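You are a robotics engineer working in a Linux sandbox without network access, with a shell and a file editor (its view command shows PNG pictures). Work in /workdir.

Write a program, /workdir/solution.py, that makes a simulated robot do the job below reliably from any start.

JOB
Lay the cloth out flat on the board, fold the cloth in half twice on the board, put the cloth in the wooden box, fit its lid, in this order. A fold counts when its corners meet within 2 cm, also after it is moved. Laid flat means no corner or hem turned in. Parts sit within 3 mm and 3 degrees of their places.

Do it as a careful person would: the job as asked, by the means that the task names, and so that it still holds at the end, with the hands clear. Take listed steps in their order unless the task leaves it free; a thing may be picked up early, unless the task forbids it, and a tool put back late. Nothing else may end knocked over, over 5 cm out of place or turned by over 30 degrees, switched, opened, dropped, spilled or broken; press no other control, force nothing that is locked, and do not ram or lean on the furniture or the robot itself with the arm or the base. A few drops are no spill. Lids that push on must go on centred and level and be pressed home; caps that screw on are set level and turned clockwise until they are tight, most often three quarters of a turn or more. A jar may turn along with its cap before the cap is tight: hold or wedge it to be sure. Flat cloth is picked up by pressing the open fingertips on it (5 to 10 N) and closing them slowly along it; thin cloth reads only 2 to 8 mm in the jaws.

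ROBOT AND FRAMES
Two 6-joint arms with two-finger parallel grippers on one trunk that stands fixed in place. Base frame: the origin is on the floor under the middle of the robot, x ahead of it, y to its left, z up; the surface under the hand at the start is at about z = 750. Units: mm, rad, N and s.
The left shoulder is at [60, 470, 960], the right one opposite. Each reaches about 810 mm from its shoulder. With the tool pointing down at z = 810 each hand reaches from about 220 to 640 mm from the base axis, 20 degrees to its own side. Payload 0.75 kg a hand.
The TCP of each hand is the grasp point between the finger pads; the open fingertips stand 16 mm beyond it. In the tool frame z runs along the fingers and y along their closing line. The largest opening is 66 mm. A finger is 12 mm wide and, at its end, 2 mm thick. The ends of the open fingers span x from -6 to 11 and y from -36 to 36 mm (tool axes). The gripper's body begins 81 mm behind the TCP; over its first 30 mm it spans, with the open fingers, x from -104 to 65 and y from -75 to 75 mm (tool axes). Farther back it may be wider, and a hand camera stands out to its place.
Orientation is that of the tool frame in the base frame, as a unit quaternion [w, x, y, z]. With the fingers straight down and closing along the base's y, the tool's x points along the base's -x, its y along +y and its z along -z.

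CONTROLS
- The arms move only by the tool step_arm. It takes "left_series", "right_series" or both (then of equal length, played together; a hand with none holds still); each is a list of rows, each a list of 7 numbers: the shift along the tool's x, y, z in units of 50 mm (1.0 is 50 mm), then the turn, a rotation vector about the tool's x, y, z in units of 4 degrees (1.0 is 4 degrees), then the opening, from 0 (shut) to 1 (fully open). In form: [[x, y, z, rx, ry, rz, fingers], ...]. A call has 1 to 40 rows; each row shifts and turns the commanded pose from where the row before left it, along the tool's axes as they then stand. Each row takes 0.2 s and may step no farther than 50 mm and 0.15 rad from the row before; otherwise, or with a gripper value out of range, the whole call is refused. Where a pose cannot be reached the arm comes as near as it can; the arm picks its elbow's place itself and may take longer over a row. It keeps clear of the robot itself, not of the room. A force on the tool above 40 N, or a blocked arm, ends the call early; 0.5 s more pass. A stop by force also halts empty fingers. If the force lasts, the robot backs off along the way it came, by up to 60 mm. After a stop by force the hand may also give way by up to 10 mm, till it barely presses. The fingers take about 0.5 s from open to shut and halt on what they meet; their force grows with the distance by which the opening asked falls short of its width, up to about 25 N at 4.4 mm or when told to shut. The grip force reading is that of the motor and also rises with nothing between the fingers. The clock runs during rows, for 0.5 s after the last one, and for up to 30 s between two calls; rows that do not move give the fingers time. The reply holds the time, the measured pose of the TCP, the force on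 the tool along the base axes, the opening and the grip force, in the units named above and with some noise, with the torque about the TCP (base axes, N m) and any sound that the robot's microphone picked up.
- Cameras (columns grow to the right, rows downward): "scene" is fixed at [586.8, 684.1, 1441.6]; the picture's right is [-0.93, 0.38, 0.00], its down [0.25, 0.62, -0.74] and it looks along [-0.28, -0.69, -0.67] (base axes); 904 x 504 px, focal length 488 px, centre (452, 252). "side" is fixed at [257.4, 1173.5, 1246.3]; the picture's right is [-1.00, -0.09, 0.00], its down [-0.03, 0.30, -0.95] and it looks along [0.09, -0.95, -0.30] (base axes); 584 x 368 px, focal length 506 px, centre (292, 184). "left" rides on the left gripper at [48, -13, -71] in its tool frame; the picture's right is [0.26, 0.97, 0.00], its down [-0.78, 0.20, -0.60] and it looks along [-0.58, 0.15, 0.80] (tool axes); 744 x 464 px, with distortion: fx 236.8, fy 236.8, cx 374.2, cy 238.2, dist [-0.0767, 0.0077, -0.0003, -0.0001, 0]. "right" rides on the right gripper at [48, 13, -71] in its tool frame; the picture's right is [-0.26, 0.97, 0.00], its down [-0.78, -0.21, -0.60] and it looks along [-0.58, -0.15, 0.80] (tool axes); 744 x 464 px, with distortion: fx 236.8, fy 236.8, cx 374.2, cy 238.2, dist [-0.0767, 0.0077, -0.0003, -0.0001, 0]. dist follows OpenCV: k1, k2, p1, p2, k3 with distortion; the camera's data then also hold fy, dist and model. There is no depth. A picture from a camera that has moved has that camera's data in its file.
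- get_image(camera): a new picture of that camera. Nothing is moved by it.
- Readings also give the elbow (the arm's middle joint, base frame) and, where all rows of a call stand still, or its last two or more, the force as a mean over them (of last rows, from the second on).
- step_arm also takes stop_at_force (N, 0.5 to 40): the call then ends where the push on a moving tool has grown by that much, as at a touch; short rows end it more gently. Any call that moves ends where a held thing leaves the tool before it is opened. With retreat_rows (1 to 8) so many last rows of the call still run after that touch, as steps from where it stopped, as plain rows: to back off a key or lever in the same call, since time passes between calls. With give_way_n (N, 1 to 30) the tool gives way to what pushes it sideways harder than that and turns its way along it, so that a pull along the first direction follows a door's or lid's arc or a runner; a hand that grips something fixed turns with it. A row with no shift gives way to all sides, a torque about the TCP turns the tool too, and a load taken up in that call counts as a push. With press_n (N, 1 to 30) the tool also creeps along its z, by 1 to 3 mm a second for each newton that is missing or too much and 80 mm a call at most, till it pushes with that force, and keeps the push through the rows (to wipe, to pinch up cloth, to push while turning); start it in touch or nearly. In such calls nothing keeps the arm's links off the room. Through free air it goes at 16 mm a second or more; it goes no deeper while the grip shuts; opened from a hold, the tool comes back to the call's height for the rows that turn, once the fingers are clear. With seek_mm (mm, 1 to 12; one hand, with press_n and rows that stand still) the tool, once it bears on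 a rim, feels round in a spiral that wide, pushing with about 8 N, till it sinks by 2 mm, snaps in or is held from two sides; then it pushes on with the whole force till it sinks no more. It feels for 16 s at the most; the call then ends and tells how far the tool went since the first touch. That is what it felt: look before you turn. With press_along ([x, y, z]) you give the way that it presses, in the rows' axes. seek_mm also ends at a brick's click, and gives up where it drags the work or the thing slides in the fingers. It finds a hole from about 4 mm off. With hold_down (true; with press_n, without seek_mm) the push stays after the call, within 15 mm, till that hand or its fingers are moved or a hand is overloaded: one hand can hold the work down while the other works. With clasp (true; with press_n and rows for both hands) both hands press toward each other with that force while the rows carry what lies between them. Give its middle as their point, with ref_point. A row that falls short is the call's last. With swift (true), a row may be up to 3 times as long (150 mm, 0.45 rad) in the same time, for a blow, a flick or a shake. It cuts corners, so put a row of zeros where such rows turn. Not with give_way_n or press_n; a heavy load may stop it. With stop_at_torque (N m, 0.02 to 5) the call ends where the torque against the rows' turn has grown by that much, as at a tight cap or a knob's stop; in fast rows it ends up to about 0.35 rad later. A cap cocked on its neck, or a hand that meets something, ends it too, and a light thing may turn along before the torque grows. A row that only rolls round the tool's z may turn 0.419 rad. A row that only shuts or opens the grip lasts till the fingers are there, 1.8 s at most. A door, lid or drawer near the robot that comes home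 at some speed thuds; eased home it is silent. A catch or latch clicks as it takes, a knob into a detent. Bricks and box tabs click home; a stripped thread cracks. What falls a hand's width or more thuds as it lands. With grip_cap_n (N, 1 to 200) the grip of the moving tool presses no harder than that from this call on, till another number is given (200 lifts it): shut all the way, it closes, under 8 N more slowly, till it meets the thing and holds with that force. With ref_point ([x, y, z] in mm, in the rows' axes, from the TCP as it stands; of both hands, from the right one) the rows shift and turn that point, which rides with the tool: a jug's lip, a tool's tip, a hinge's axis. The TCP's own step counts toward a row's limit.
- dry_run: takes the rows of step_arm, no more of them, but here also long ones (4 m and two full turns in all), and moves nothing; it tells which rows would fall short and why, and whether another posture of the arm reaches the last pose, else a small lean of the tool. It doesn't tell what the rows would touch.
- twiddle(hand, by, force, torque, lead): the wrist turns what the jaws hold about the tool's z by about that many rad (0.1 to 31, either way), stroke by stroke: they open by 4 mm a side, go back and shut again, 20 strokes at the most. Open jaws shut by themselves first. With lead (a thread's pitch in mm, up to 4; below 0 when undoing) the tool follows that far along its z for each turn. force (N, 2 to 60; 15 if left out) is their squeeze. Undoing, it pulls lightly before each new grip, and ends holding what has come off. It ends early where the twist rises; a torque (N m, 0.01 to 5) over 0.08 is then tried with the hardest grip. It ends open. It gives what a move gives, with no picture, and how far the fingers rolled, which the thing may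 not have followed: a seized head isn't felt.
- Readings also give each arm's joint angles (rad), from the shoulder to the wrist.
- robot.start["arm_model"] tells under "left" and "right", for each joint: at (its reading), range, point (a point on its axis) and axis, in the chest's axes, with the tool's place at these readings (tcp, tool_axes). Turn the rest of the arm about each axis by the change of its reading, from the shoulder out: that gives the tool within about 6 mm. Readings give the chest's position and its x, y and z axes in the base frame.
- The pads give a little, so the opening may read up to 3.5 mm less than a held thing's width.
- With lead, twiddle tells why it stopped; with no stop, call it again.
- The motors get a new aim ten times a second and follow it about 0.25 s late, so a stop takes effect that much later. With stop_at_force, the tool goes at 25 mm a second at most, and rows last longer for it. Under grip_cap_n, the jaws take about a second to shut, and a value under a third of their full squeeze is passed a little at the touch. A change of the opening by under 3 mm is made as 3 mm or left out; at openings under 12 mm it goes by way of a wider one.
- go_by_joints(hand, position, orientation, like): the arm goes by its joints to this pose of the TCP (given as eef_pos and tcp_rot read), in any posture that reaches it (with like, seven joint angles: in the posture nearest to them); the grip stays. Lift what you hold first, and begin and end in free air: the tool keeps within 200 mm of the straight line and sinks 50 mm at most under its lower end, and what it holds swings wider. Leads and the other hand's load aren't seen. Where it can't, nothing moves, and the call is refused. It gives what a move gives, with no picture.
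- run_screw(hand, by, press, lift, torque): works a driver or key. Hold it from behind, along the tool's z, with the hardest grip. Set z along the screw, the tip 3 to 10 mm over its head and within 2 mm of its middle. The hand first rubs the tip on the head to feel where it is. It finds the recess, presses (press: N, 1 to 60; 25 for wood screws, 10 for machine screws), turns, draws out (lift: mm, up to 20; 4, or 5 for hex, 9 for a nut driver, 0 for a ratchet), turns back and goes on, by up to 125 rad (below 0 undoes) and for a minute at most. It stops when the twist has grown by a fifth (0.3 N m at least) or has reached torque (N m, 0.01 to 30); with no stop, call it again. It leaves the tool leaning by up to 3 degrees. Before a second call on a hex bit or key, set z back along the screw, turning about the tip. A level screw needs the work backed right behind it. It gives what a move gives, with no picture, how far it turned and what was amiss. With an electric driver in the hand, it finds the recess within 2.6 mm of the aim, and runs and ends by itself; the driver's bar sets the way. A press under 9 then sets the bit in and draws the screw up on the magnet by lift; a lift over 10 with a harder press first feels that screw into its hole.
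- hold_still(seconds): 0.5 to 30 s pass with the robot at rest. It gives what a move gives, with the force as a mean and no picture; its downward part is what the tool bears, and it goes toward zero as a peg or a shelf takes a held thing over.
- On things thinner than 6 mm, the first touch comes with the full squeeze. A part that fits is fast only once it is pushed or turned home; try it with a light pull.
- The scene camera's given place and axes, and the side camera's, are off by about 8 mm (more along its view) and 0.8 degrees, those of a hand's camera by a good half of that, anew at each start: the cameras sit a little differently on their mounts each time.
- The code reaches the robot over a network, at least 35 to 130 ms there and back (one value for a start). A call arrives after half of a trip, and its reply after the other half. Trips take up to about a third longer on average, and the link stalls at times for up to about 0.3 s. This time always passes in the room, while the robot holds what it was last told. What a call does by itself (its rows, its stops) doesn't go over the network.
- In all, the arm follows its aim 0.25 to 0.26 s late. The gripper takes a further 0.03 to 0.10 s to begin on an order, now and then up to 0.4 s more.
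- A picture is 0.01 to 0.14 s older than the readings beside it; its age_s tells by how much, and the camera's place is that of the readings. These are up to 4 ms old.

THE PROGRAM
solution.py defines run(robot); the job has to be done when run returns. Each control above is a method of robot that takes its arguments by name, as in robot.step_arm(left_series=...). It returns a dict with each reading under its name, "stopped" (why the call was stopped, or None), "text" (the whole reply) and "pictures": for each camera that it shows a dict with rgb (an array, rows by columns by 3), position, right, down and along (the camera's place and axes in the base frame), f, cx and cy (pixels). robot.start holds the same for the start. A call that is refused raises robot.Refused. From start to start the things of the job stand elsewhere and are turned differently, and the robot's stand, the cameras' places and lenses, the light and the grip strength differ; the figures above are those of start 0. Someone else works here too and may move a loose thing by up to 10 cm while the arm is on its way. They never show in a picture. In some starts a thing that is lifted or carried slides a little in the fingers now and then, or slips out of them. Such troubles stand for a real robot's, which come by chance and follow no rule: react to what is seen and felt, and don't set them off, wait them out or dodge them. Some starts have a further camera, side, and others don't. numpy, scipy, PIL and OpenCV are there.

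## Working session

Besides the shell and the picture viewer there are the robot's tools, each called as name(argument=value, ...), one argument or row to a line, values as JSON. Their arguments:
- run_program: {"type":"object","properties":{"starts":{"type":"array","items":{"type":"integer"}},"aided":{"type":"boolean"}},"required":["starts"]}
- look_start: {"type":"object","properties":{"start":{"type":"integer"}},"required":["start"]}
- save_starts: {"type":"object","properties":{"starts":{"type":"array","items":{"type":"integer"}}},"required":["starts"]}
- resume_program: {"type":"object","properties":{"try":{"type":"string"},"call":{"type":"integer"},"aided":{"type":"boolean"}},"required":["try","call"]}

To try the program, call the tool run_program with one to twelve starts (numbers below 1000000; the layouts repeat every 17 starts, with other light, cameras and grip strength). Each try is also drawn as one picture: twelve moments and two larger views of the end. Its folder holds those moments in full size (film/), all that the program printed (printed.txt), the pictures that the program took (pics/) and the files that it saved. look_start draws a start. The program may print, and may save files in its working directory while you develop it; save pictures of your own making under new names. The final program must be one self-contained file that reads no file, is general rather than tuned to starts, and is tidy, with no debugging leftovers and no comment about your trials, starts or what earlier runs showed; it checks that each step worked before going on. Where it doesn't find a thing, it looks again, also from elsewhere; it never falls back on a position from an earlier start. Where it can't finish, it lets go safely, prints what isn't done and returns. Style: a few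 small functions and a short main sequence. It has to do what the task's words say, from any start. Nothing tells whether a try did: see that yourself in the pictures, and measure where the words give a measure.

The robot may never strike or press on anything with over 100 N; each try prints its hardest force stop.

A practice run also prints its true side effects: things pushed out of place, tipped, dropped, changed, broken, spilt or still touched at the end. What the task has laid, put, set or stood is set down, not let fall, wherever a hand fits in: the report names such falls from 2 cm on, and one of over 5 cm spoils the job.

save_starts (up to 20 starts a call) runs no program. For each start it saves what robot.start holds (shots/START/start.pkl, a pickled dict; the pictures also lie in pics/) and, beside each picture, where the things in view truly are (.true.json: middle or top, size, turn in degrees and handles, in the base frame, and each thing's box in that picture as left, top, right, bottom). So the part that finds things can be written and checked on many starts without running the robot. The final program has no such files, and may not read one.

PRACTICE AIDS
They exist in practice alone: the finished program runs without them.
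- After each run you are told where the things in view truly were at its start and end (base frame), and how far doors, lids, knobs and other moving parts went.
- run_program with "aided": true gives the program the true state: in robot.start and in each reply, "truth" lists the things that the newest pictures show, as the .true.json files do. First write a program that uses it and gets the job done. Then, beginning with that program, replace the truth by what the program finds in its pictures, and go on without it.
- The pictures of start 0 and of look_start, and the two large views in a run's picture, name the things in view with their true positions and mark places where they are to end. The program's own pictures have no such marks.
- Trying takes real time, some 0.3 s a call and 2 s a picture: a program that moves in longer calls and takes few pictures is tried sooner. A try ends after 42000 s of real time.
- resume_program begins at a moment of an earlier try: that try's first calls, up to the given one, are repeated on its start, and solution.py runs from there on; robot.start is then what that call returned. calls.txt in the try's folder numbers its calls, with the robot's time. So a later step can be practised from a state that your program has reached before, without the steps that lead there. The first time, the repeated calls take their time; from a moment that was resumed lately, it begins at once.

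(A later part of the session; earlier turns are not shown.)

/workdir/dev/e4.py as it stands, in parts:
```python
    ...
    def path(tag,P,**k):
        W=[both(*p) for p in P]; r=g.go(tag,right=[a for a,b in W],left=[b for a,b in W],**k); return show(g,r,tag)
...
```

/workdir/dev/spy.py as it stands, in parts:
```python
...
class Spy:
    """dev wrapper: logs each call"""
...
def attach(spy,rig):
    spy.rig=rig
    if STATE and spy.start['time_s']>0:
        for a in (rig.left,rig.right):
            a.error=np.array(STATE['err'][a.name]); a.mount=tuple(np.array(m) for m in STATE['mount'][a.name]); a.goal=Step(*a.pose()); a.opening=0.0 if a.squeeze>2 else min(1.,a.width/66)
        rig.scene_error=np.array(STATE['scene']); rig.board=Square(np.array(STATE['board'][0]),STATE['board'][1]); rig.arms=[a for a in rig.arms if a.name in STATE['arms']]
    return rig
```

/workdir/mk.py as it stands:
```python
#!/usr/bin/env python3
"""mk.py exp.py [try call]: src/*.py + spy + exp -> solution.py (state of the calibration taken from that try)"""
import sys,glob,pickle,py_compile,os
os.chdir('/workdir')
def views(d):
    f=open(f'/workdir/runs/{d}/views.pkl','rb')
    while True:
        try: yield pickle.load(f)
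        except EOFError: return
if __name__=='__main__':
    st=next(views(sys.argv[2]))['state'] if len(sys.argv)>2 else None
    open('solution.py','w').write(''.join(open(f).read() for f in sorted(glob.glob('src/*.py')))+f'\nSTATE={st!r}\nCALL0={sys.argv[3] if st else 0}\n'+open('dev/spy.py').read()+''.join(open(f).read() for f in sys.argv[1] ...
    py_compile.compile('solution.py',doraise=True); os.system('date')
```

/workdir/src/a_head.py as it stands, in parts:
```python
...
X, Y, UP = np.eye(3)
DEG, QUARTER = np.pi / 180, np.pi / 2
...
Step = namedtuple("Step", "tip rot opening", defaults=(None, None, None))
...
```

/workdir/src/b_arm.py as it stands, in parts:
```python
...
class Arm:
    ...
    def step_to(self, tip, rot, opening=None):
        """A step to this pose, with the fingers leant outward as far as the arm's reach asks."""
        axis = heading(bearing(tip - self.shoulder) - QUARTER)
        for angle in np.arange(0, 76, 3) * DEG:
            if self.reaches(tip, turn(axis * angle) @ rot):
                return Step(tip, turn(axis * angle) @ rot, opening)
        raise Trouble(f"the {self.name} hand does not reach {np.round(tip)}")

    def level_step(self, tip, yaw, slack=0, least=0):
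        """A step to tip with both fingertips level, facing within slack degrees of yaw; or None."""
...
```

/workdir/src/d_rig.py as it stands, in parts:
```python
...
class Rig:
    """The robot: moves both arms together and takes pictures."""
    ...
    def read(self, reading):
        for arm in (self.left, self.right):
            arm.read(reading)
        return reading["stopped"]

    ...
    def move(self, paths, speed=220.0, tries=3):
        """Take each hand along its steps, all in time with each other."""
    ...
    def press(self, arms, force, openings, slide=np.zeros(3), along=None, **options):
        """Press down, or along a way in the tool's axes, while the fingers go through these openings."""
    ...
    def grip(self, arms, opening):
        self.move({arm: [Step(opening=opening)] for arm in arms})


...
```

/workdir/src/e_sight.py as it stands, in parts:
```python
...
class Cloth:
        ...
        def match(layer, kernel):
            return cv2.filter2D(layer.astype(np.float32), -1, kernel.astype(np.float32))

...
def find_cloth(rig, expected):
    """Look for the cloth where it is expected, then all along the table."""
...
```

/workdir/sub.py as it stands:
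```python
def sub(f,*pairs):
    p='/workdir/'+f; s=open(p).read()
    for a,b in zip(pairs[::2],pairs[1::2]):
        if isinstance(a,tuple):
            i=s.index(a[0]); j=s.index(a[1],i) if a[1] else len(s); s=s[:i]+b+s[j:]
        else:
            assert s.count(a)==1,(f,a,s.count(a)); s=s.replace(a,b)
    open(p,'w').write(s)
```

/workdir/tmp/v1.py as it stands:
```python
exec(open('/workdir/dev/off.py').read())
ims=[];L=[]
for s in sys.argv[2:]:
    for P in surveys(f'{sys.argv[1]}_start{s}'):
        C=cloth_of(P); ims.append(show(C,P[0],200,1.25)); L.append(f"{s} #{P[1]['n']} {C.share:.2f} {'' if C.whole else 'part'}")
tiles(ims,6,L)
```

View /workdir/tmp/a.png

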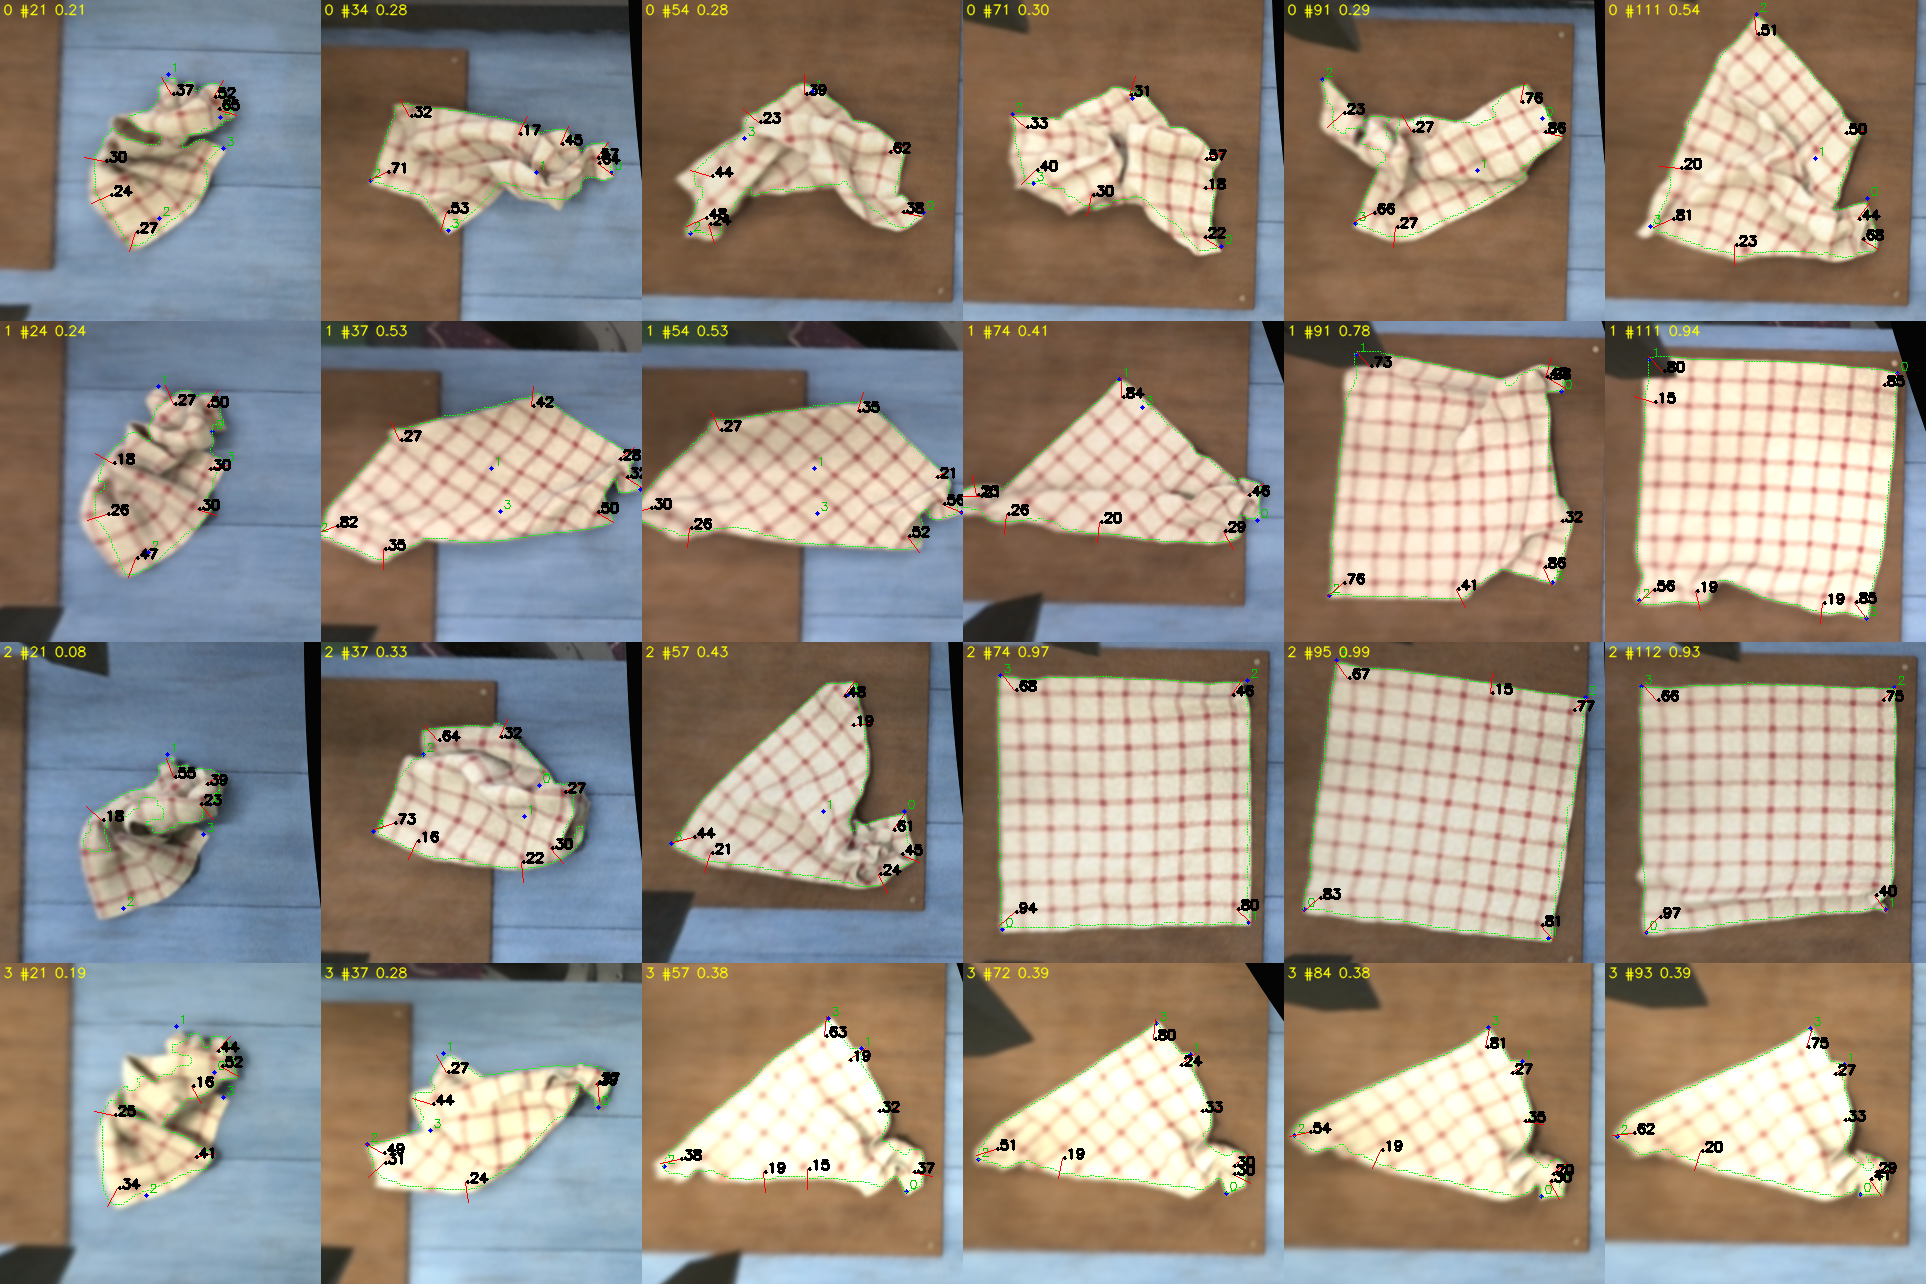

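```bash
cd /workdir && ./lg 016_start3 57 60; ./lg 016_start3 73 78;  echo; ./lg 016_start9 75 78; echo; ./lg 016_start1 112 120; grep -c NEAR runs/016_*/log.txt | tr '\n' ' '; grep -h TEXT runs/016_*/log.txt | cut -c1-150 | sed 's/[0-9.]\+/N/g' | sort | uniq -c | sort -rn | head
```

```text
57 pic right find_cloth/survey/look
## 2 share 0.38 sides [238. 188. 288. 278.] [(0.65, 3, 2), (0.36, 2, 3), (0.35, 0, 13), (0.33, 1, 87), (0.19, 2, 132), (0.18, 1, 5)]
## holds [(3, 33), (2, 31)]
58 stretch_out/pinch t=105.7 
 l [396.7 -76.2 849.6] e=[-5.5 4.2 -11.3] F=[-6.3, 9.3, 1.2] w=35.9 g=0.1
 r [537.4 -255.3 853.3] e=[-7.1 -3.8 -7.6] F=[-9.1, -3.2, 0.8] w=36.7 g=0.0
 TEXT left joints allow a turn about the tool's z of: [3.142, -2.793] | right joints allow a turn about the tool's z of: [4.887, -1.047]
59 stretch_out/pinch t=107.7 
 l [398.9 -77.8 753.2] e=[-3.3 2.6 -5.7] F=[-7.0, 12.5, 6.0] w=35.9 g=0.6
 r [540.8 -254.4 752.5] e=[-3.7 -3. -6.4] F=[-7.1, -3.2, 4.0] w=36.7 g=0.0
 TEXT left joints allow a turn about the tool's z of: [3.142, -2.793] | right joints allow a turn about the tool's z of: [4.887, -1.047]
60 stretch_out/pinch/press t=110.7 
 l [403.5 -78.7 752.7] e=[1.3 1.7 -6.2] F=[-6.0, 11.4, 9.1] w=0.0 g=17.1
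 r [544.9 -252.1 746.5] e=[0.3 -0.6 -12.4] F=[-5.4, -3.3, 9.1] w=2.5 g=21.5
 TEXT left joints allow a turn about the tool's z of: [3.142, -2.793] | right joints allow a turn about the tool's z of: [4.887, -1.047]
## TROUBLE the fingers did not catch the cloth [0.0, 2.5]
73 stretch_out/pinch t=124.3 
 l [405. -73.6 855.5] e=[-1.3 2.7 -5.4] F=[0.8, -1.5, 2.5] w=35.9 g=0.0
 r [531.7 -263.7 858.1] e=[0.4 0. -2.8] F=[1.2, 0.8, 2.1] w=35.9 g=0.0
 TEXT left joints allow a turn about the tool's z of: [3.142, -2.967] | right joints allow a turn about the tool's z of: [4.887, -1.222]
74 stretch_out/pinch t=126.1 
 l [406. -73.5 754.8] e=[-0.3 2.7 -4.1] F=[0.1, 0.5, 4.2] w=35.9 g=0.0
 r [530.8 -265.5 756.7] e=[-0.5 -1.8 -2.2] F=[0.8, 0.9, 3.0] w=35.9 g=0.1
 TEXT left joints allow a turn about the tool's z of: [3.142, -2.967] | right joints allow a turn about the tool's z of: [4.887, -1.047]
75 stretch_out/pinch/press t=134.5 
 l [412.2 -74.4 754.2] e=[5.9 1.9 -4.7] F=[-2.7, 6.2, 8.3] w=0.0 g=17.2
 r [533.6 -264.5 747. ] e=[2.3 -0.8 -11.9] F=[-0.5, -0.4, 9.0] w=3.6 g=7.1
 TEXT left joints allow a turn about the tool's z of: [3.142, -2.967] | right joints allow a turn about the tool's z of: [4.887, -1.047]
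76 stretch_out/pinch/press t=135.6 
 l [412.2 -74.4 754.2] e=[0. 0. 0.] F=[-2.6, 5.8, 9.7] w=0.0 g=17.5
 r [533.6 -264.5 747. ] e=[0. 0. 0.] F=[-1.6, -0.8, 10.4] w=3.6 g=7.0
 TEXT left joints allow a turn about the tool's z of: [3.142, -2.967] | right joints allow a turn about the tool's z of: [4.887, -1.047]
77 stretch_out/pinch/press t=136.8 
 l [412.2 -74.4 754.2] e=[0. 0. 0.] F=[-3.2, 5.6, 8.4] w=0.0 g=17.0
 r [533.6 -264.5 747. ] e=[0. 0. 0.] F=[-1.2, -0.1, 9.9] w=3.4 g=6.9
 TEXT left joints allow a turn about the tool's z of: [3.142, -2.967] | right joints allow a turn about the tool's z of: [4.887, -1.047]
78 stretch_out/pinch/press t=137.9 
 l [412.2 -74.4 754.2] e=[0. 0. 0.] F=[-3.2, 6.7, 9.2] w=0.0 g=16.9
 r [533.6 -264.5 747. ] e=[0. 0. 0.] F=[-0.8, 0.1, 9.3] w=3.4 g=6.6
 TEXT left joints allow a turn about the tool's z of: [3.142, -2.967] | right joints allow a turn about the tool's z of: [4.887, -1.047]
## TROUBLE the fingers did not catch the cloth [0.0, 3.4]

75 shake_out/pinch/park t=145.3 
 r [361.4 -531.2 1025.7] e=[1.4 -1.2 -4.3] F=[7.1, -1.6, 0.8] w=66.0 g=0.0
 TEXT right joints allow a turn about the tool's z of: [3.142, -2.793]
76 shake_out/pinch t=147.3 
 l [403.1 41.5 864.1] e=[-2.9 2.5 -1.1] F=[0.9, -1.6, 2.6] w=36.6 g=0.0
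 TEXT left joints allow a turn about the tool's z of: [2.967, -2.967]
77 shake_out/pinch t=149.1 
 l [404.7 41.9 759.3] e=[-1.4 2.9 -4. ] F=[-0.3, 0.0, 2.9] w=36.6 g=0.2
 TEXT left joints allow a turn about the tool's z of: [2.967, -2.967]
78 shake_out/pinch/press t=152.1 
 l [408.8 41. 756.4] e=[2.7 2. -6.8] F=[-2.7, 5.1, 8.9] w=0.0 g=20.8
 TEXT left joints allow a turn about the tool's z of: [2.967, -2.967]
## TROUBLE the fingers did not catch the cloth [0.0, 66.0]

112 stretch_out/pinch t=208.6 
 l [278.2 31.1 855.8] e=[-0.9 2.1 -1.3] F=[0.0, -0.3, 2.5] w=36.0 g=0.0
 r [531. -4.1 847.4] e=[-5.3 -0.8 -9.7] F=[-7.9, -9.5, 0.4] w=35.8 g=0.1
 TEXT left joints allow a turn about the tool's z of: [4.014, -1.92] | right joints allow a turn about the tool's z of: [5.411, -0.524]
113 stretch_out/pinch t=210.5 
 l [277.7 32.2 752.4] e=[-1.4 3.2 -2.7] F=[-0.4, -0.2, 2.6] w=36.0 g=0.1
 r [533.3 -4.1 750.5] e=[-2.9 -0.8 -4.6] F=[1.2, 1.7, 2.2] w=35.8 g=0.0
 TEXT left joints allow a turn about the tool's z of: [4.014, -1.92] | right joints allow a turn about the tool's z of: [5.236, -0.698]
114 stretch_out/pinch/press t=217.9 
 l [281.2 30.6 745.7] e=[2. 1.6 -9.4] F=[-4.0, 6.6, 9.9] w=3.4 g=5.3
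 r [537.2 0.9 747.5] e=[0.9 4.1 -7.6] F=[-6.6, -6.4, 10.2] w=2.9 g=5.4
 TEXT left joints allow a turn about the tool's z of: [4.014, -1.92] | right joints allow a turn about the tool's z of: [5.236, -0.698]
115 stretch_out/pinch/press t=219.1 
 l [281.2 30.6 745.7] e=[0. 0. 0.] F=[-3.0, 5.6, 9.1] w=3.4 g=5.6
 r [537.2 0.9 747.5] e=[0. 0. 0.] F=[-7.2, -6.2, 9.4] w=2.9 g=5.6
 TEXT left joints allow a turn about the tool's z of: [4.014, -1.92] | right joints allow a turn about the tool's z of: [5.236, -0.698]
116 stretch_out/pinch/press t=220.3 
 l [281.2 30.6 745.7] e=[0. 0. 0.] F=[-3.3, 5.7, 8.4] w=3.4 g=5.4
 r [537.2 0.9 747.5] e=[0. 0. 0.] F=[-6.0, -6.6, 8.5] w=2.9 g=5.3
 TEXT left joints allow a turn about the tool's z of: [4.014, -1.92] | right joints allow a turn about the tool's z of: [5.236, -0.698]
117 stretch_out/pinch/press t=221.5 
 l [281.2 30.6 745.7] e=[0. 0. 0.] F=[-3.1, 5.6, 9.5] w=3.4 g=5.1
 r [537.2 0.9 747.5] e=[0. 0. 0.] F=[-6.3, -7.2, 9.9] w=2.9 g=5.6
 TEXT left joints allow a turn about the tool's z of: [4.014, -1.92] | right joints allow a turn about the tool's z of: [5.236, -0.698]
118 go_by_joints stretch_out/carry/anchor t=222.3 
 l [281.2 30.6 745.7] e=[0. 0. 0.] F=[-1.0, 0.3, 9.3] w=3.4 g=4.9
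119 go_by_joints stretch_out/carry/anchor t=223.2 
 r [537.5 0.7 747.6] e=[0.3 -0.2 0.1] F=[0.7, 0.3, 6.6] w=2.9 g=5.4
120 stretch_out/carry t=224.9 stopped in row 4 (left hand): the held thing left the tool; the commanded pose is now the measured one
 l [279.2 34.6 837.8] e=[-132.1 30.7 -227.3] F=[1.6, -2.2, 0.1] w=0.0 g=21.2
 r [531.5 -6.2 822.2] e=[125.7 239. -242.8] F=[2.9, 4.4, -0.6] w=2.7 g=4.7
 TEXT left joints allow a turn about the tool's z of: [4.014, -1.92] | right joints allow a turn about the tool's z of: [5.411, -0.524]
## TROUBLE a hand lost its hold [0.0, 2.7]
runs/016_start0/log.txt:48 runs/016_start1/log.txt:10 runs/016_start11/log.txt:0 runs/016_start13/log.txt:13 runs/016_start16/log.txt:14 runs/016_start2/log.txt:21 runs/016_start3/log.txt:0 runs/016_start5/log.txt:8 runs/016_start6/log.txt:0 runs/016_start7/log.txt:4 runs/016_start8/log.txt:15 runs/016_start9/log.txt:24     613      TEXT left joints allow a turn about the tool's z of: [N, -N] | right joints allow a turn about the tool's z of: [N, -N]
    154      TEXT left joints allow a turn about the tool's z of: [N, -N]
     28      TEXT right joints allow a turn about the tool's z of: [N, -N]
     13      TEXT left hand out of reach, approached as far as the arm can: row N (row N: joint N at its end (N is at the shoulder); short by N mm and N r
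      9      TEXT left joints allow a turn about the tool's z of: [N, -N] | right joints allow a turn about the tool's z of: [N, -N] | stops so
      6      TEXT stops so far: N
      2      TEXT left joints allow a turn about the tool's z of: [N, -N] | right joints allow a turn about the tool's z of: [N, -N] | stops s
      1      TEXT right hand out of reach, approached as far as the arm can: row N (row N: joint N at its end (N is at the shoulder); short by N mm and N 
      1      TEXT left joints allow a turn about the tool's z of: [N, N] | right joints allow a turn about the tool's z of: [N, -N] | stops so far:
      1      TEXT left joints allow a turn about the tool's z of: [N, -N] | right joints allow a turn about the tool's z of: [N, N]
```

```bash
cd /workdir && cat > tmp/p1.py <<'E'
import re,glob,sys,numpy as np
def calls(d):
    C=[];t0=0
    for l in open(d+'/log.txt'):
        if l[0].isdigit():
            m=re.search(r't=([\d.]+)(.*)',l); t=float(m.group(1)) if m else t0
            C.append(dict(n=int(l.split()[0]),head=l.strip(),dt=t-t0,stop=m.group(2).strip() if m else '',h={},say=[])); t0=t
        elif re.match(r'\s+[lr] \[',l):
            v=[float(x) for x in re.findall(r'-?\d+\.?\d*',l)]; C[-1]['h'][l.split()[0]]=dict(p=v[:3],e=v[3:6],F=v[6:9],w=v[9],g=v[10])
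        elif l.startswith('##'): C[-1]['say'].append(l[3:].strip())
    return C
if __name__=='__main__':
  sys.path.insert(0,'/workdir'); import mk
  for d in sorted(glob.glob(f'runs/{sys.argv[1]}_*')):
    C=calls(d); z=next(mk.views(d[5:]))['state']['board'][0][2]; print(d)
    for i,c in enumerate(C):
        if 'pinch/press' in c['head'] and 'pinch/press' not in C[i-1]['head']:
            res=next((s for x in C[i:i+12] for s in x['say']),'')[:22]
            print('  ',c['n'],f"{c['dt']:.1f}",*[f"{h}: z {C[i-1]['h'][h]['p'][2]-z:.0f}>{v['p'][2]-z:.0f} F {C[i-1]['h'][h]['F'][2]:.0f}>{v['F'][2]:.0f} w{v['w']} g{v['g']:.0f} |" for h,v in c['h'].items()],c['stop'][:16],res if 'TROU' in res else '')
E
python3 tmp/p1.py 016
```

```text
runs/016_start0
   25 3.1 l: z 10>-0 F 4>10 w3.0 g26 |  
   37 9.0 l: z 11>-1 F 2>9 w2.7 g4 | r: z 6>1 F 3>10 w4.8 g4 |  
   57 7.5 l: z 6>3 F 2>9 w1.8 g6 | r: z 6>1 F 3>8 w3.6 g6 |  TROUBLE a hand lost it
   74 7.6 l: z 7>2 F 3>10 w2.7 g4 | r: z 8>1 F 3>9 w3.9 g6 |  
   94 8.0 l: z 8>3 F 2>9 w2.7 g25 | r: z 6>0 F 2>9 w5.1 g6 |  
   114 7.8 l: z 6>5 F 2>10 w3.6 g26 | r: z 7>1 F 2>9 w3.6 g4 |  
runs/016_start1
   28 7.4 l: z 9>-3 F 2>9 w4.0 g10 |  
   40 7.4 l: z 9>-5 F 3>10 w1.1 g2 | r: z 7>2 F 3>10 w2.9 g5 |  TROUBLE a hand lost it
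   57 7.4 l: z 8>-4 F 3>10 w1.9 g28 | r: z 7>2 F 3>9 w3.4 g6 |  
   77 4.0 l: z 4>2 F 4>12 w3.0 g27 | r: z 7>2 F 3>10 w2.9 g27 |  
   94 7.4 l: z 6>6 F 5>9 w2.7 g6 | r: z 7>1 F 2>9 w2.6 g12 |  
   114 7.4 l: z 7>1 F 3>10 w3.4 g5 | r: z 5>2 F 2>10 w2.9 g5 |  TROUBLE a hand lost it
runs/016_start11
   25 2.4 l: z 9>-0 F 3>9 w2.4 g22 |  
   38 3.3 l: z 9>-4 F 2>15 w0.0 g18 |  TROUBLE the fingers di
   47 7.6 l: z 9>-2 F 4>10 w4.9 g4 |  
   63 6.9 l: z 9>-2 F 2>10 w2.7 g7 |  
   78 7.7 l: z 9>-4 F 3>9 w3.0 g2 | r: z 6>0 F 4>9 w2.2 g22 |  TROUBLE a hand lost it
   97 7.8 l: z 5>2 F 2>8 w2.2 g22 |  
runs/016_start13
   31 2.9 l: z 8>0 F 4>13 w8.2 g18 |  
   43 8.0 l: z 8>-3 F 3>10 w4.3 g8 | r: z 6>1 F 5>10 w2.0 g31 |  
   63 12.0 l: z 4>5 F 7>11 w3.6 g6 | r: z 7>1 F 2>9 w2.6 g12 |  
   83 7.3 l: z 4>3 F 5>10 w2.0 g31 | r: z 7>1 F 2>10 w3.0 g6 |  
   106 7.6 l: z 4>4 F 3>10 w2.6 g7 | r: z 6>2 F 2>9 w0.0 g24 |  TROUBLE the fingers di
   118 7.4 l: z 4>5 F 6>10 w2.6 g6 | r: z 7>2 F 2>9 w3.3 g6 |  
runs/016_start16
   25 3.4 l: z 9>-4 F 3>10 w8.8 g24 |  
   37 2.3 l: z 9>-2 F 2>5 w10.9 g5 | r: z 5>-1 F 2>4 w10.7 g1 | stopped in row 6 
   57 1.8 l: z 10>4 F 3>5 w21.3 g0 | r: z 8>2 F 3>6 w20.4 g0 | stopped in row 5 
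   77 7.8 l: z 9>4 F 3>9 w4.0 g8 | r: z 8>1 F 3>10 w4.9 g6 |  
   97 7.7 l: z 4>0 F 2>10 w2.5 g5 | r: z 6>-0 F 2>11 w3.4 g8 |  
   117 7.4 l: z 15>1 F 3>9 w2.7 g5 | r: z 9>2 F 3>10 w7.4 g16 |  
runs/016_start2
   25 7.3 l: z 9>-2 F 2>10 w3.0 g6 |  
   40 7.6 l: z 9>-0 F 2>9 w6.5 g14 | r: z 4>5 F 4>9 w2.3 g6 |  
   60 3.0 l: z 8>0 F 3>10 w2.3 g28 | r: z 5>2 F 2>8 w8.0 g20 |  
   80 2.6 l: z 6>-1 F 3>4 w12.5 g7 | r: z 4>1 F 2>4 w14.1 g0 | stopped in row 6 
   98 2.4 l: z 2>2 F 4>9 w2.3 g28 | r: z 4>2 F 3>12 w2.7 g28 |  
   115 7.6 l: z 3>1 F 3>9 w2.7 g7 | r: z 4>1 F 3>10 w3.0 g6 |  
runs/016_start3
   25 7.3 l: z 10>1 F 3>9 w4.8 g6 |  
   40 7.2 l: z 10>1 F 3>10 w6.7 g11 | r: z 4>-0 F 2>10 w2.5 g7 |  
   60 3.0 l: z 4>4 F 6>9 w0.0 g17 | r: z 4>-2 F 4>9 w2.5 g22 |  TROUBLE the fingers di
   75 8.4 l: z 6>5 F 4>8 w0.0 g17 | r: z 8>-2 F 3>9 w3.6 g7 |  TROUBLE the fingers di
   87 7.6 l: z 6>5 F 3>7 w0.0 g18 | r: z 7>-1 F 2>11 w6.8 g15 |  TROUBLE the fingers di
   96 7.3 l: z 5>5 F 4>10 w0.0 g17 | r: z 5>-2 F 3>10 w3.8 g6 |  TROUBLE the fingers di
runs/016_start5
   25 7.2 l: z 10>-4 F 4>11 w4.2 g12 |  
   37 7.2 l: z 10>-5 F 3>10 w3.8 g9 | r: z 7>7 F 4>10 w2.9 g7 |  
   60 7.2 l: z 4>2 F 2>9 w2.2 g10 | r: z 9>5 F 2>8 w3.0 g5 |  
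   80 12.2 l: z 9>0 F 2>10 w2.6 g8 | r: z 9>4 F 2>10 w3.7 g6 |  
   100 7.4 l: z 4>0 F 3>10 w2.9 g7 | r: z 5>4 F 4>11 w1.8 g33 |  
   123 3.8 l: z 3>1 F 2>10 w2.2 g33 | r: z 4>3 F 2>9 w1.3 g33 |  
runs/016_start6
   25 7.5 l: z 10>-3 F 3>11 w4.1 g6 |  
   40 8.8 l: z 9>-4 F 3>10 w4.3 g8 | r: z 5>-6 F 3>9 w2.9 g4 |  
   60 7.4 l: z 6>2 F 1>10 w2.3 g33 | r: z 7>-6 F 3>10 w1.1 g3 |  TROUBLE a hand lost it
   77 7.4 l: z 5>0 F 1>10 w5.2 g6 | r: z 6>-3 F 2>9 w8.1 g30 |  TROUBLE a hand lost it
   95 7.3 l: z 5>0 F 3>10 w2.9 g6 |  
   110 7.8 l: z 9>-4 F 3>9 w2.3 g11 | r: z 6>-5 F 3>9 w0.0 g2 |  TROUBLE the fingers di
runs/016_start7
   25 3.0 l: z 9>-5 F 2>12 w1.4 g33 |  
   37 7.2 l: z 11>-2 F 2>10 w7.3 g22 | r: z 6>-1 F 3>10 w3.1 g7 |  
   57 7.0 l: z 2>1 F 3>9 w2.4 g33 | r: z 10>-0 F 4>9 w2.4 g33 |  
   74 8.0 l: z 5>-1 F 2>10 w2.4 g4 | r: z 6>-1 F 2>10 w2.8 g7 |  
   97 7.4 l: z 4>3 F 4>9 w0.0 g26 | r: z 6>-1 F 3>10 w3.8 g8 |  TROUBLE the fingers di
   109 7.2 l: z 6>1 F 2>10 w2.4 g32 | r: z 6>-1 F 3>10 w2.4 g12 |  
runs/016_start8
   25 2.8 l: z 10>-5 F 3>14 w0.0 g21 |  TROUBLE the fingers di
   34 3.2 l: z 10>1 F 3>12 w4.1 g27 |  
   48 7.5 l: z 8>-5 F 4>11 w2.4 g26 | r: z 10>10 F 8>11 w3.1 g4 |  
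   68 7.2 l: z 6>1 F 2>9 w2.9 g7 | r: z 6>3 F 2>10 w9.8 g26 |  
   88 11.9 l: z 6>-0 F 3>9 w6.7 g4 | r: z 6>3 F 2>10 w2.4 g27 |  TROUBLE a hand lost it
   105 7.4 l: z 6>2 F 2>10 w4.8 g7 | r: z 7>5 F 3>10 w3.6 g8 |  
runs/016_start9
   25 11.8 l: z 9>-3 F 4>9 w2.9 g7 |  
   40 7.4 l: z 9>-2 F 3>11 w2.6 g6 | r: z 6>2 F 2>10 w3.4 g5 |  
   60 7.0 l: z 7>3 F 3>10 w4.4 g4 | r: z 8>2 F 2>9 w3.2 g8 |  TROUBLE a hand lost it
   78 3.0 l: z 6>3 F 3>9 w0.0 g21 |  TROUBLE the fingers di
   87 7.2 l: z 7>4 F 3>10 w0.0 g21 |  TROUBLE the fingers di
   95 7.4 l: z 5>3 F 3>9 w3.1 g27 | r: z 8>4 F 3>11 w3.4 g11 |  
```

```bash
cd /workdir && cat > tmp/p2.py <<'E'
import sys; sys.path.insert(0,'tmp')
from p1 import calls
for s,a,b in ((0,36,50),(13,62,76),(16,36,50),(16,56,62),(2,79,90)):
    print(s)
    for c in calls(f'runs/016_start{s}'):
        if a<=c['n']<=b: print('  ',c['n'],c['head'].split(' t=')[0].split('/',1)[-1][-22:],f"{c['dt']:.1f}",*[f"{h} w{v['w']} g{v['g']:.0f}" for h,v in c['h'].items()],c['stop'][:70])
E
python3 tmp/p2.py; sed -n 37,39p runs/016_start0/calls.txt | cut -c1-600
```

```text
0
   36 pinch 1.8 l w36.0 g0 r w36.0 g0 
   37 pinch/press 9.0 l w2.7 g4 r w4.8 g4 
   38 pinch/press 1.2 l w2.7 g5 r w4.8 g4 
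   39 pinch/press 1.2 l w2.7 g5 r w4.8 g4 
   40 pinch/press 1.2 l w2.7 g4 r w4.8 g4 
   41 carry/anchor 0.8 l w2.7 g5 
   42 carry/anchor 0.8 r w4.2 g3 
   43 carry 3.2 l w2.4 g4 r w2.4 g25 
   44 press 1.2 l w2.4 g5 r w2.4 g25 
   45 lay_down/carry/anchor 0.8 l w2.4 g4 
   46 lay_down/carry/anchor 0.8 r w2.4 g25 
   47 lay_down/carry 2.4 l w2.4 g4 r w2.4 g25 
   48 lay_down/carry 4.3 l w2.4 g4 r w2.4 g25 
   49 press 1.1 l w29.1 g0 r w28.8 g0 
   50 survey/anchor 0.9 l w29.1 g1 
13
   62 pinch 1.8 l w36.0 g0 r w36.0 g0 
   63 pinch/press 12.0 l w3.6 g6 r w2.6 g12 
   64 pinch/press 1.2 l w3.6 g6 r w2.6 g12 
   65 pinch/press 1.2 l w3.6 g6 r w2.6 g12 
   66 pinch/press 1.2 l w3.6 g6 r w2.6 g12 
   67 carry/anchor 0.8 l w3.3 g5 
   68 carry/anchor 0.8 r w2.6 g12 
   69 carry 4.6 l w2.0 g31 r w2.3 g12 
   70 press 1.2 l w2.0 g31 r w2.3 g11 
   71 lay_down/carry/anchor 0.8 l w2.0 g31 
   72 lay_down/carry/anchor 0.8 r w2.3 g11 
   73 lay_down/carry 3.6 l w2.0 g31 r w2.6 g12 
   74 lay_down/carry 4.7 l w2.0 g31 r w2.6 g12 
   75 press 1.3 l w37.0 g0 r w37.6 g0 
   76 survey/anchor 0.8 l w36.6 g0 
16
   36 pinch 1.9 l w36.6 g0 r w36.0 g0 
   37 pinch/press 2.3 l w10.9 g5 r w10.7 g1 stopped in row 6 (left hand): the held thing left the tool; the comman
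   38 pinch/press 6.0 l w3.7 g5 r w2.2 g27 
   39 pinch/press 1.1 l w3.7 g5 r w2.2 g27 
   40 pinch/press 1.2 l w3.7 g5 r w2.2 g27 
   41 carry/anchor 0.8 l w3.7 g5 
   42 carry/anchor 0.8 r w2.2 g27 
   43 carry 3.2 l w2.9 g3 r w2.1 g27 
   44 press 1.1 l w2.9 g3 r w2.1 g27 
   45 lay_down/carry/anchor 0.8 l w2.9 g3 
   46 lay_down/carry/anchor 0.8 r w2.1 g27 
   47 lay_down/carry 2.6 l w2.9 g3 r w2.2 g27 
   48 lay_down/carry 4.6 l w2.9 g3 r w2.1 g28 
   49 press 1.3 l w37.3 g1 r w37.4 g0 
   50 survey/anchor 0.8 l w37.0 g0 
16
   56 pinch 1.8 l w36.0 g0 r w36.0 g0 
   57 pinch/press 1.8 l w21.3 g0 r w20.4 g0 stopped in row 5 (left hand): the held thing left the tool; the comman
   58 pinch/press 6.0 l w5.1 g7 r w2.8 g3 
   59 pinch/press 1.1 l w5.1 g8 r w2.8 g4 
   60 pinch/press 1.2 l w5.1 g7 r w2.8 g3 
   61 carry/anchor 0.8 l w4.9 g7 
   62 carry/anchor 0.7 r w2.8 g3 
2
   79 pinch 1.8 l w36.1 g0 r w36.9 g0 
   80 pinch/press 2.6 l w12.5 g7 r w14.1 g0 stopped in row 6 (left hand): the held thing left the tool; the comman
   81 pinch/press 6.0 l w9.9 g27 r w2.7 g12 
   82 carry/anchor 0.8 l w9.9 g27 
   83 carry/anchor 0.8 r w2.7 g12 
   84 carry 2.6 l w9.5 g27 r w2.7 g12 
   85 press 1.3 l w9.5 g27 r w2.7 g13 
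   86 lay_down/carry/anchor 0.9 l w9.5 g26 
   87 lay_down/carry/anchor 0.8 r w2.7 g12 
   88 lay_down/carry 2.4 l w9.5 g27 r w2.7 g12 
   89 lay_down/carry 4.4 l w9.5 g26 r w2.7 g12 
   90 press 1.4 l w36.9 g0 r w36.5 g0 
37 75.6 s step_arm
38 76.8 s step_arm
39 78.0 s step_arm
```

```bash
cd /workdir && cat > dev/e11.py <<'E'
def run(robot):
    spy=Spy(robot); rig=attach(spy,Rig(spy)); B=rig.board
    cloth=find_cloth(rig,B.centre); c=cloth.cells.mean(0)
    def st(tag): print(tag,f't={spy.t}',[(a.width,a.squeeze) for a in rig.arms],flush=True)
    def plain(ops,**k): rig.read(spy.step_arm(**{a.name+'_series':[[0]*6+[o] for o in ops] for a in rig.arms},**k))
    for k,dx in enumerate((-90,-30,30,90,0,-60)):
        holds={a:a.level_step(c+X*dx+Y*a.side*(115 if k<4 else 90),-a.side*QUARTER,20,15) for a in rig.arms}; op=.55
        rig.move({arm: [arm.step_to(hold.tip + UP * 50, hold.rot, op),Step(hold.tip+UP*8,hold.rot)] for arm, hold in holds.items()})
        st('--')
        o=dict(grip_cap_n=22) if k>=4 else {}
        print(rig.press(holds,7,[op,op,*np.linspace(op,.2,4),0.],**o)); st('pinch')
        if k%2==0:
            plain([0.]*3,grip_cap_n=22); st('cap22'); plain([0.]*3,grip_cap_n=200); st('cap200')
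        else:
            plain([.01]*3); st('.01'); plain([0.]*3); st('0')
        plain([.3,.55,.55]); rig.move({a:[Step(a.goal.tip+UP*50)] for a in rig.arms})
    print(' '*10)
E
./mk.py dev/e11.py 016_start2 127
```

```text
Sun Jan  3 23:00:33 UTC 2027
```

resume_program(
  try="016_start2",
  call=127,
  aided=true,
)

```text
start 2: the program crashed; ended at 265 s after 15 calls; force stops 0; side effects: none; picture: runs/017_start2/film.png
truly, at the start (base frame, mm): cloth middle [427.0, 351.0, 755.0], its own corners [[405.0, 417.0, 734.0], [342.0, 364.0, 741.0], [535.0, 308.0, 734.0], [442.0, 409.0, 734.0]], 22% lying open; board top [421.0, -32.0, 739.0], turned -91.0 degrees; cloth box top [324.0, -381.0, 739.0], turned -91.0 degrees; wooden lid middle [600.0, -383.0, 755.0], turned -117.0 degrees; wooden box middle [324.0, -381.0, 755.0], turned -91.0 degrees
truly, at the end (base frame, mm): cloth middle [402.0, 4.0, 742.0], its own corners [[256.0, -153.0, 740.0], [540.0, -153.0, 740.0], [559.0, 157.0, 740.0], [259.0, 157.0, 741.0]], 92% lying open; board top [421.0, -32.0, 739.0], turned -91.0 degrees; cloth box top [324.0, -381.0, 739.0], turned -91.0 degrees; wooden lid middle [600.0, -383.0, 755.0], turned -117.0 degrees; wooden box middle [324.0, -381.0, 755.0], turned -91.0 degrees
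-- t=244.7 [(36.1, 0.1), (36.9, 0.1)]
None
pinch t=252.3 [(3.4, 5.7), (4.6, 3.2)]
cap22 t=253.5 [(2.3, 27.9), (1.9, 25.8)]
cap200 t=254.7 [(2.3, 27.8), (1.9, 25.8)]
Traceback (most recent call last):
  File "solution.py", line 765, in run
    plain([.3,.55,.55]); rig.move({a:[Step(a.goal.tip+UP*50)] for a in rig.arms})
                         ~~~~~~~~^^^^^^^^^^^^^^^^^^^^^^^^^^^^^^^^^^^^^^^^^^^^^^^^
  File "solution.py", line 374, in move
    raise Trouble("a hand lost its hold")
<run_path>.Trouble: a hand lost its hold
```

```bash
cd /workdir; python3 tmp/v1.py 016 5 7 8 13
```

```text
(no output)
```

View /workdir/tmp/a.png

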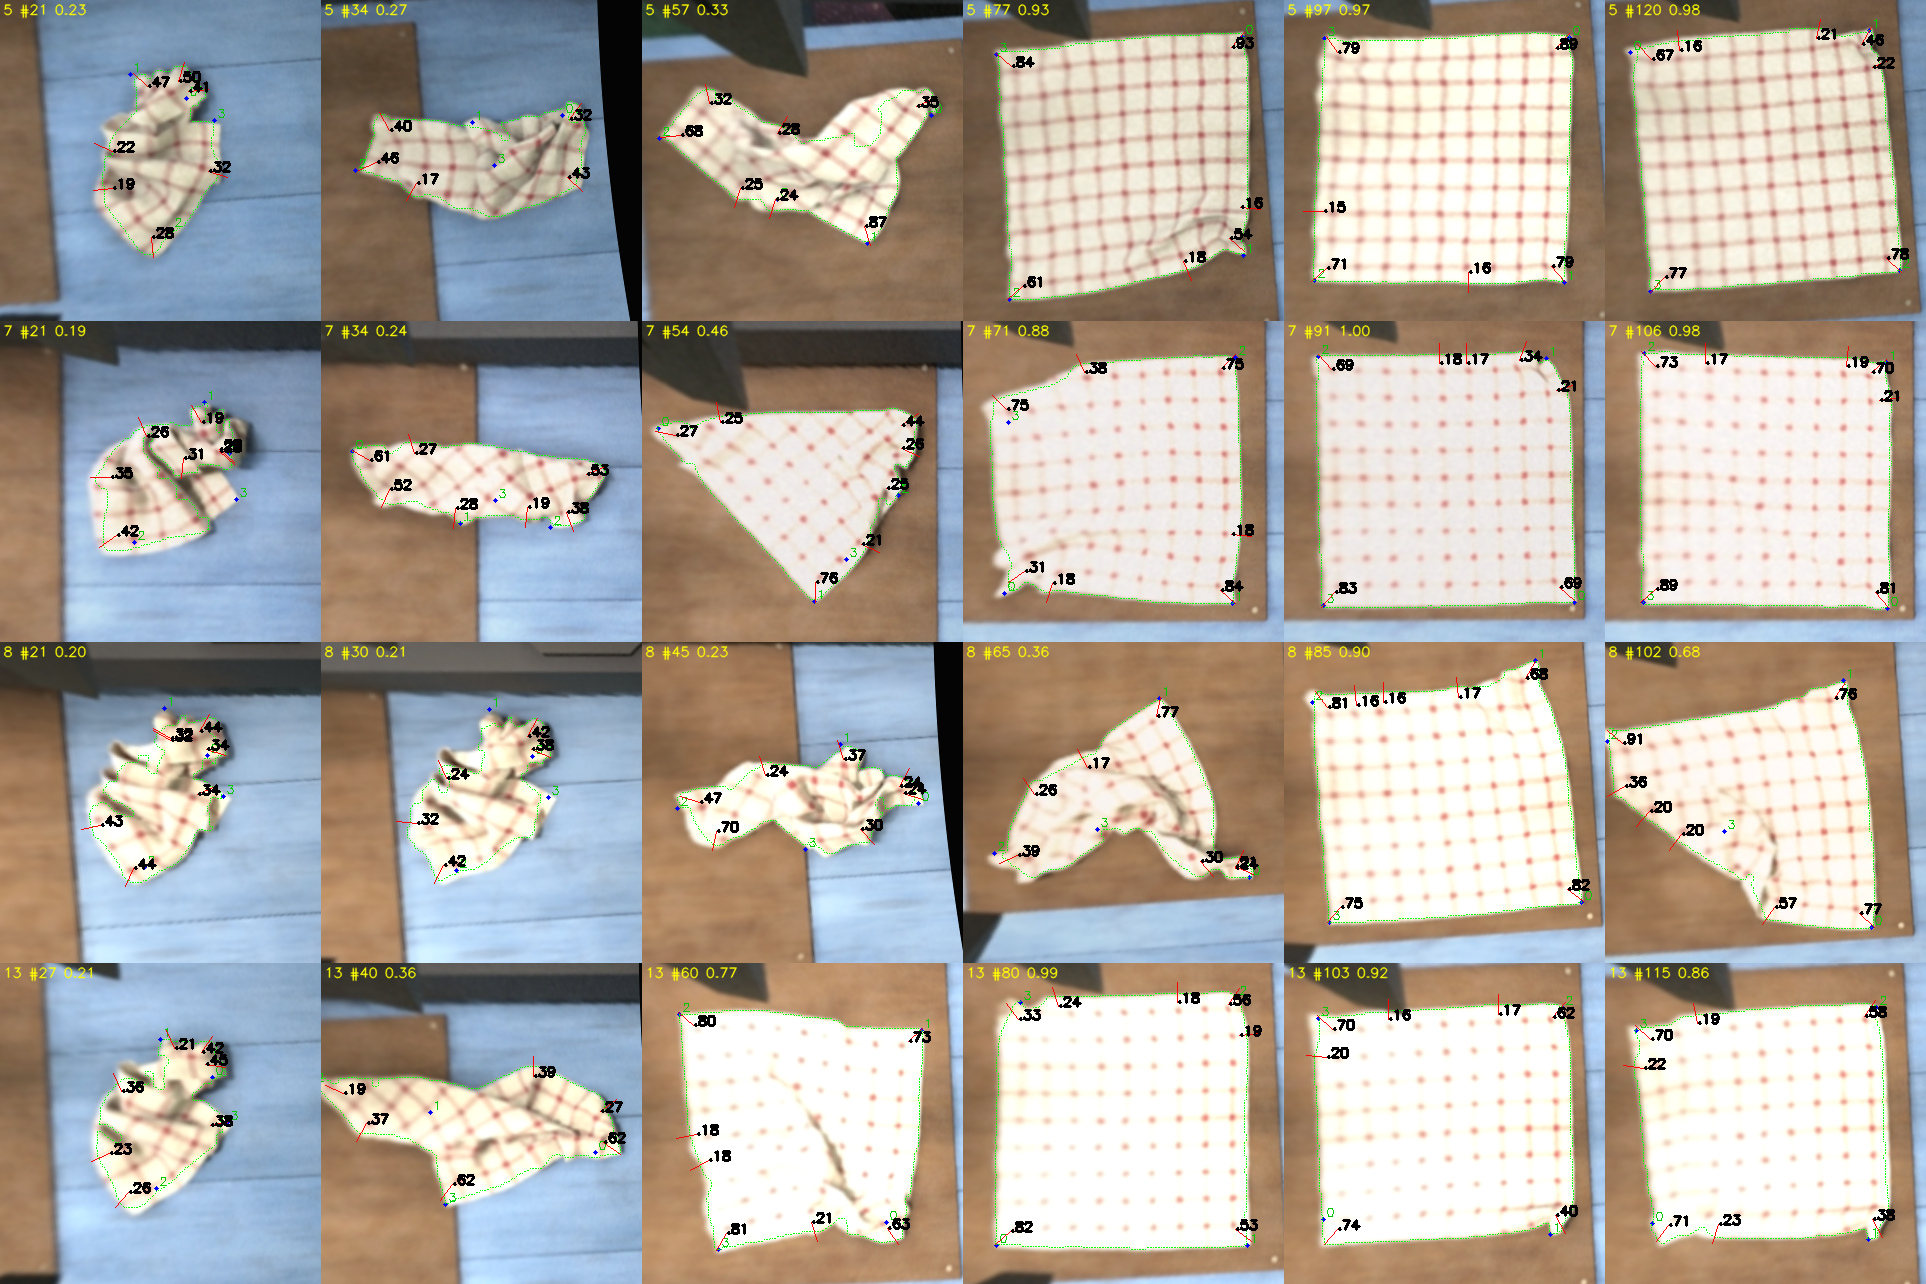

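```bash
cd /workdir && python3 - <<'E'
from sub import sub
sub('dev/e11.py',"plain([.3,.55,.55]); rig.move","rig.grip(rig.arms,.55); rig.move","plain([0.]*3,grip_cap_n=22); st('cap22'); plain([0.]*3,grip_cap_n=200); st('cap200')","plain([0.]*3); st('plain'); plain([0.]*3,grip_cap_n=200); st('cap200'); plain([0.]*3,grip_cap_n=22); st('cap22'); plain([0.]*3,grip_cap_n=200)")
E
./mk.py dev/e11.py 016_start2 127
```

```text
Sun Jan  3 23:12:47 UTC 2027
```

resume_program(
  try="016_start2",
  call=127,
  aided=true,
)

```text
start 2: the program ran to its end; ended at 341 s after 61 calls; force stops 0; side effects: none; picture: runs/018_start2/film.png
truly, at the start (base frame, mm): cloth middle [427.0, 351.0, 755.0], its own corners [[405.0, 417.0, 734.0], [342.0, 364.0, 741.0], [535.0, 308.0, 734.0], [442.0, 409.0, 734.0]], 22% lying open; board top [421.0, -32.0, 739.0], turned -91.0 degrees; cloth box top [324.0, -381.0, 739.0], turned -91.0 degrees; wooden lid middle [600.0, -383.0, 755.0], turned -117.0 degrees; wooden box middle [324.0, -381.0, 755.0], turned -91.0 degrees
truly, at the end (base frame, mm): cloth middle [408.0, -1.0, 742.0], its own corners [[289.0, -176.0, 740.0], [556.0, -138.0, 741.0], [546.0, 166.0, 740.0], [251.0, 133.0, 741.0]], 89% lying open; board top [421.0, -32.0, 739.0], turned -91.0 degrees; cloth box top [324.0, -381.0, 739.0], turned -91.0 degrees; wooden lid middle [600.0, -383.0, 755.0], turned -117.0 degrees; wooden box middle [324.0, -381.0, 755.0], turned -91.0 degrees; sage jar middle [782.0, -195.0, 780.0], turned -89.0 degrees; laurel jar middle [793.0, -69.0, 771.0], turned -91.0 degrees; juniper jar middle [803.0, 114.0, 780.0], turned -103.0 degrees; myrrh jar middle [790.0, 216.0, 771.0], turned -111.0 degrees
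-- t=244.7 [(36.1, 0.1), (36.9, 0.1)]
None
pinch t=251.7 [(2.7, 6.5), (3.4, 5.1)]
plain t=252.9 [(2.7, 6.1), (3.4, 4.9)]
cap200 t=254.1 [(2.7, 6.7), (3.4, 5.2)]
cap22 t=255.3 [(1.9, 27.8), (1.9, 27.7)]
-- t=262.3 [(35.7, 0.1), (36.1, 0.1)]
None
pinch t=269.8 [(2.3, 6.5), (4.6, 6.4)]
.01 t=275.8 [(2.3, 6.3), (4.6, 6.1)]
0 t=281.8 [(2.3, 6.6), (4.6, 6.9)]
-- t=287.4 [(36.5, 0.1), (36.5, 0.0)]
None
pinch t=294.8 [(0.0, 22.3), (3.4, 2.8)]
plain t=295.9 [(0.0, 21.9), (3.4, 3.0)]
cap200 t=297.1 [(0.0, 21.9), (3.4, 3.3)]
cap22 t=298.3 [(0.0, 21.8), (2.3, 28.0)]
-- t=305.4 [(36.1, 0.1), (35.7, 0.0)]
None
pinch t=308.6 [(0.0, 21.8), (8.7, 28.3)]
.01 t=309.8 [(0.0, 21.5), (8.7, 27.8)]
0 t=311.0 [(0.0, 21.5), (8.7, 28.1)]
-- t=316.8 [(36.1, 0.2), (36.5, 0.0)]
None
pinch t=319.8 [(1.9, 27.5), (2.3, 27.6)]
plain t=321.0 [(1.9, 28.4), (2.3, 28.1)]
cap200 t=322.2 [(1.9, 27.7), (2.3, 28.1)]
cap22 t=323.4 [(1.9, 28.0), (2.3, 28.0)]
-- t=330.3 [(36.1, 0.1), (36.1, 0.1)]
None
pinch t=334.1 [(1.9, 23.6), (2.3, 28.1)]
.01 t=335.3 [(1.9, 23.2), (2.3, 28.1)]
0 t=336.5 [(1.9, 22.8), (2.3, 28.1)]
```

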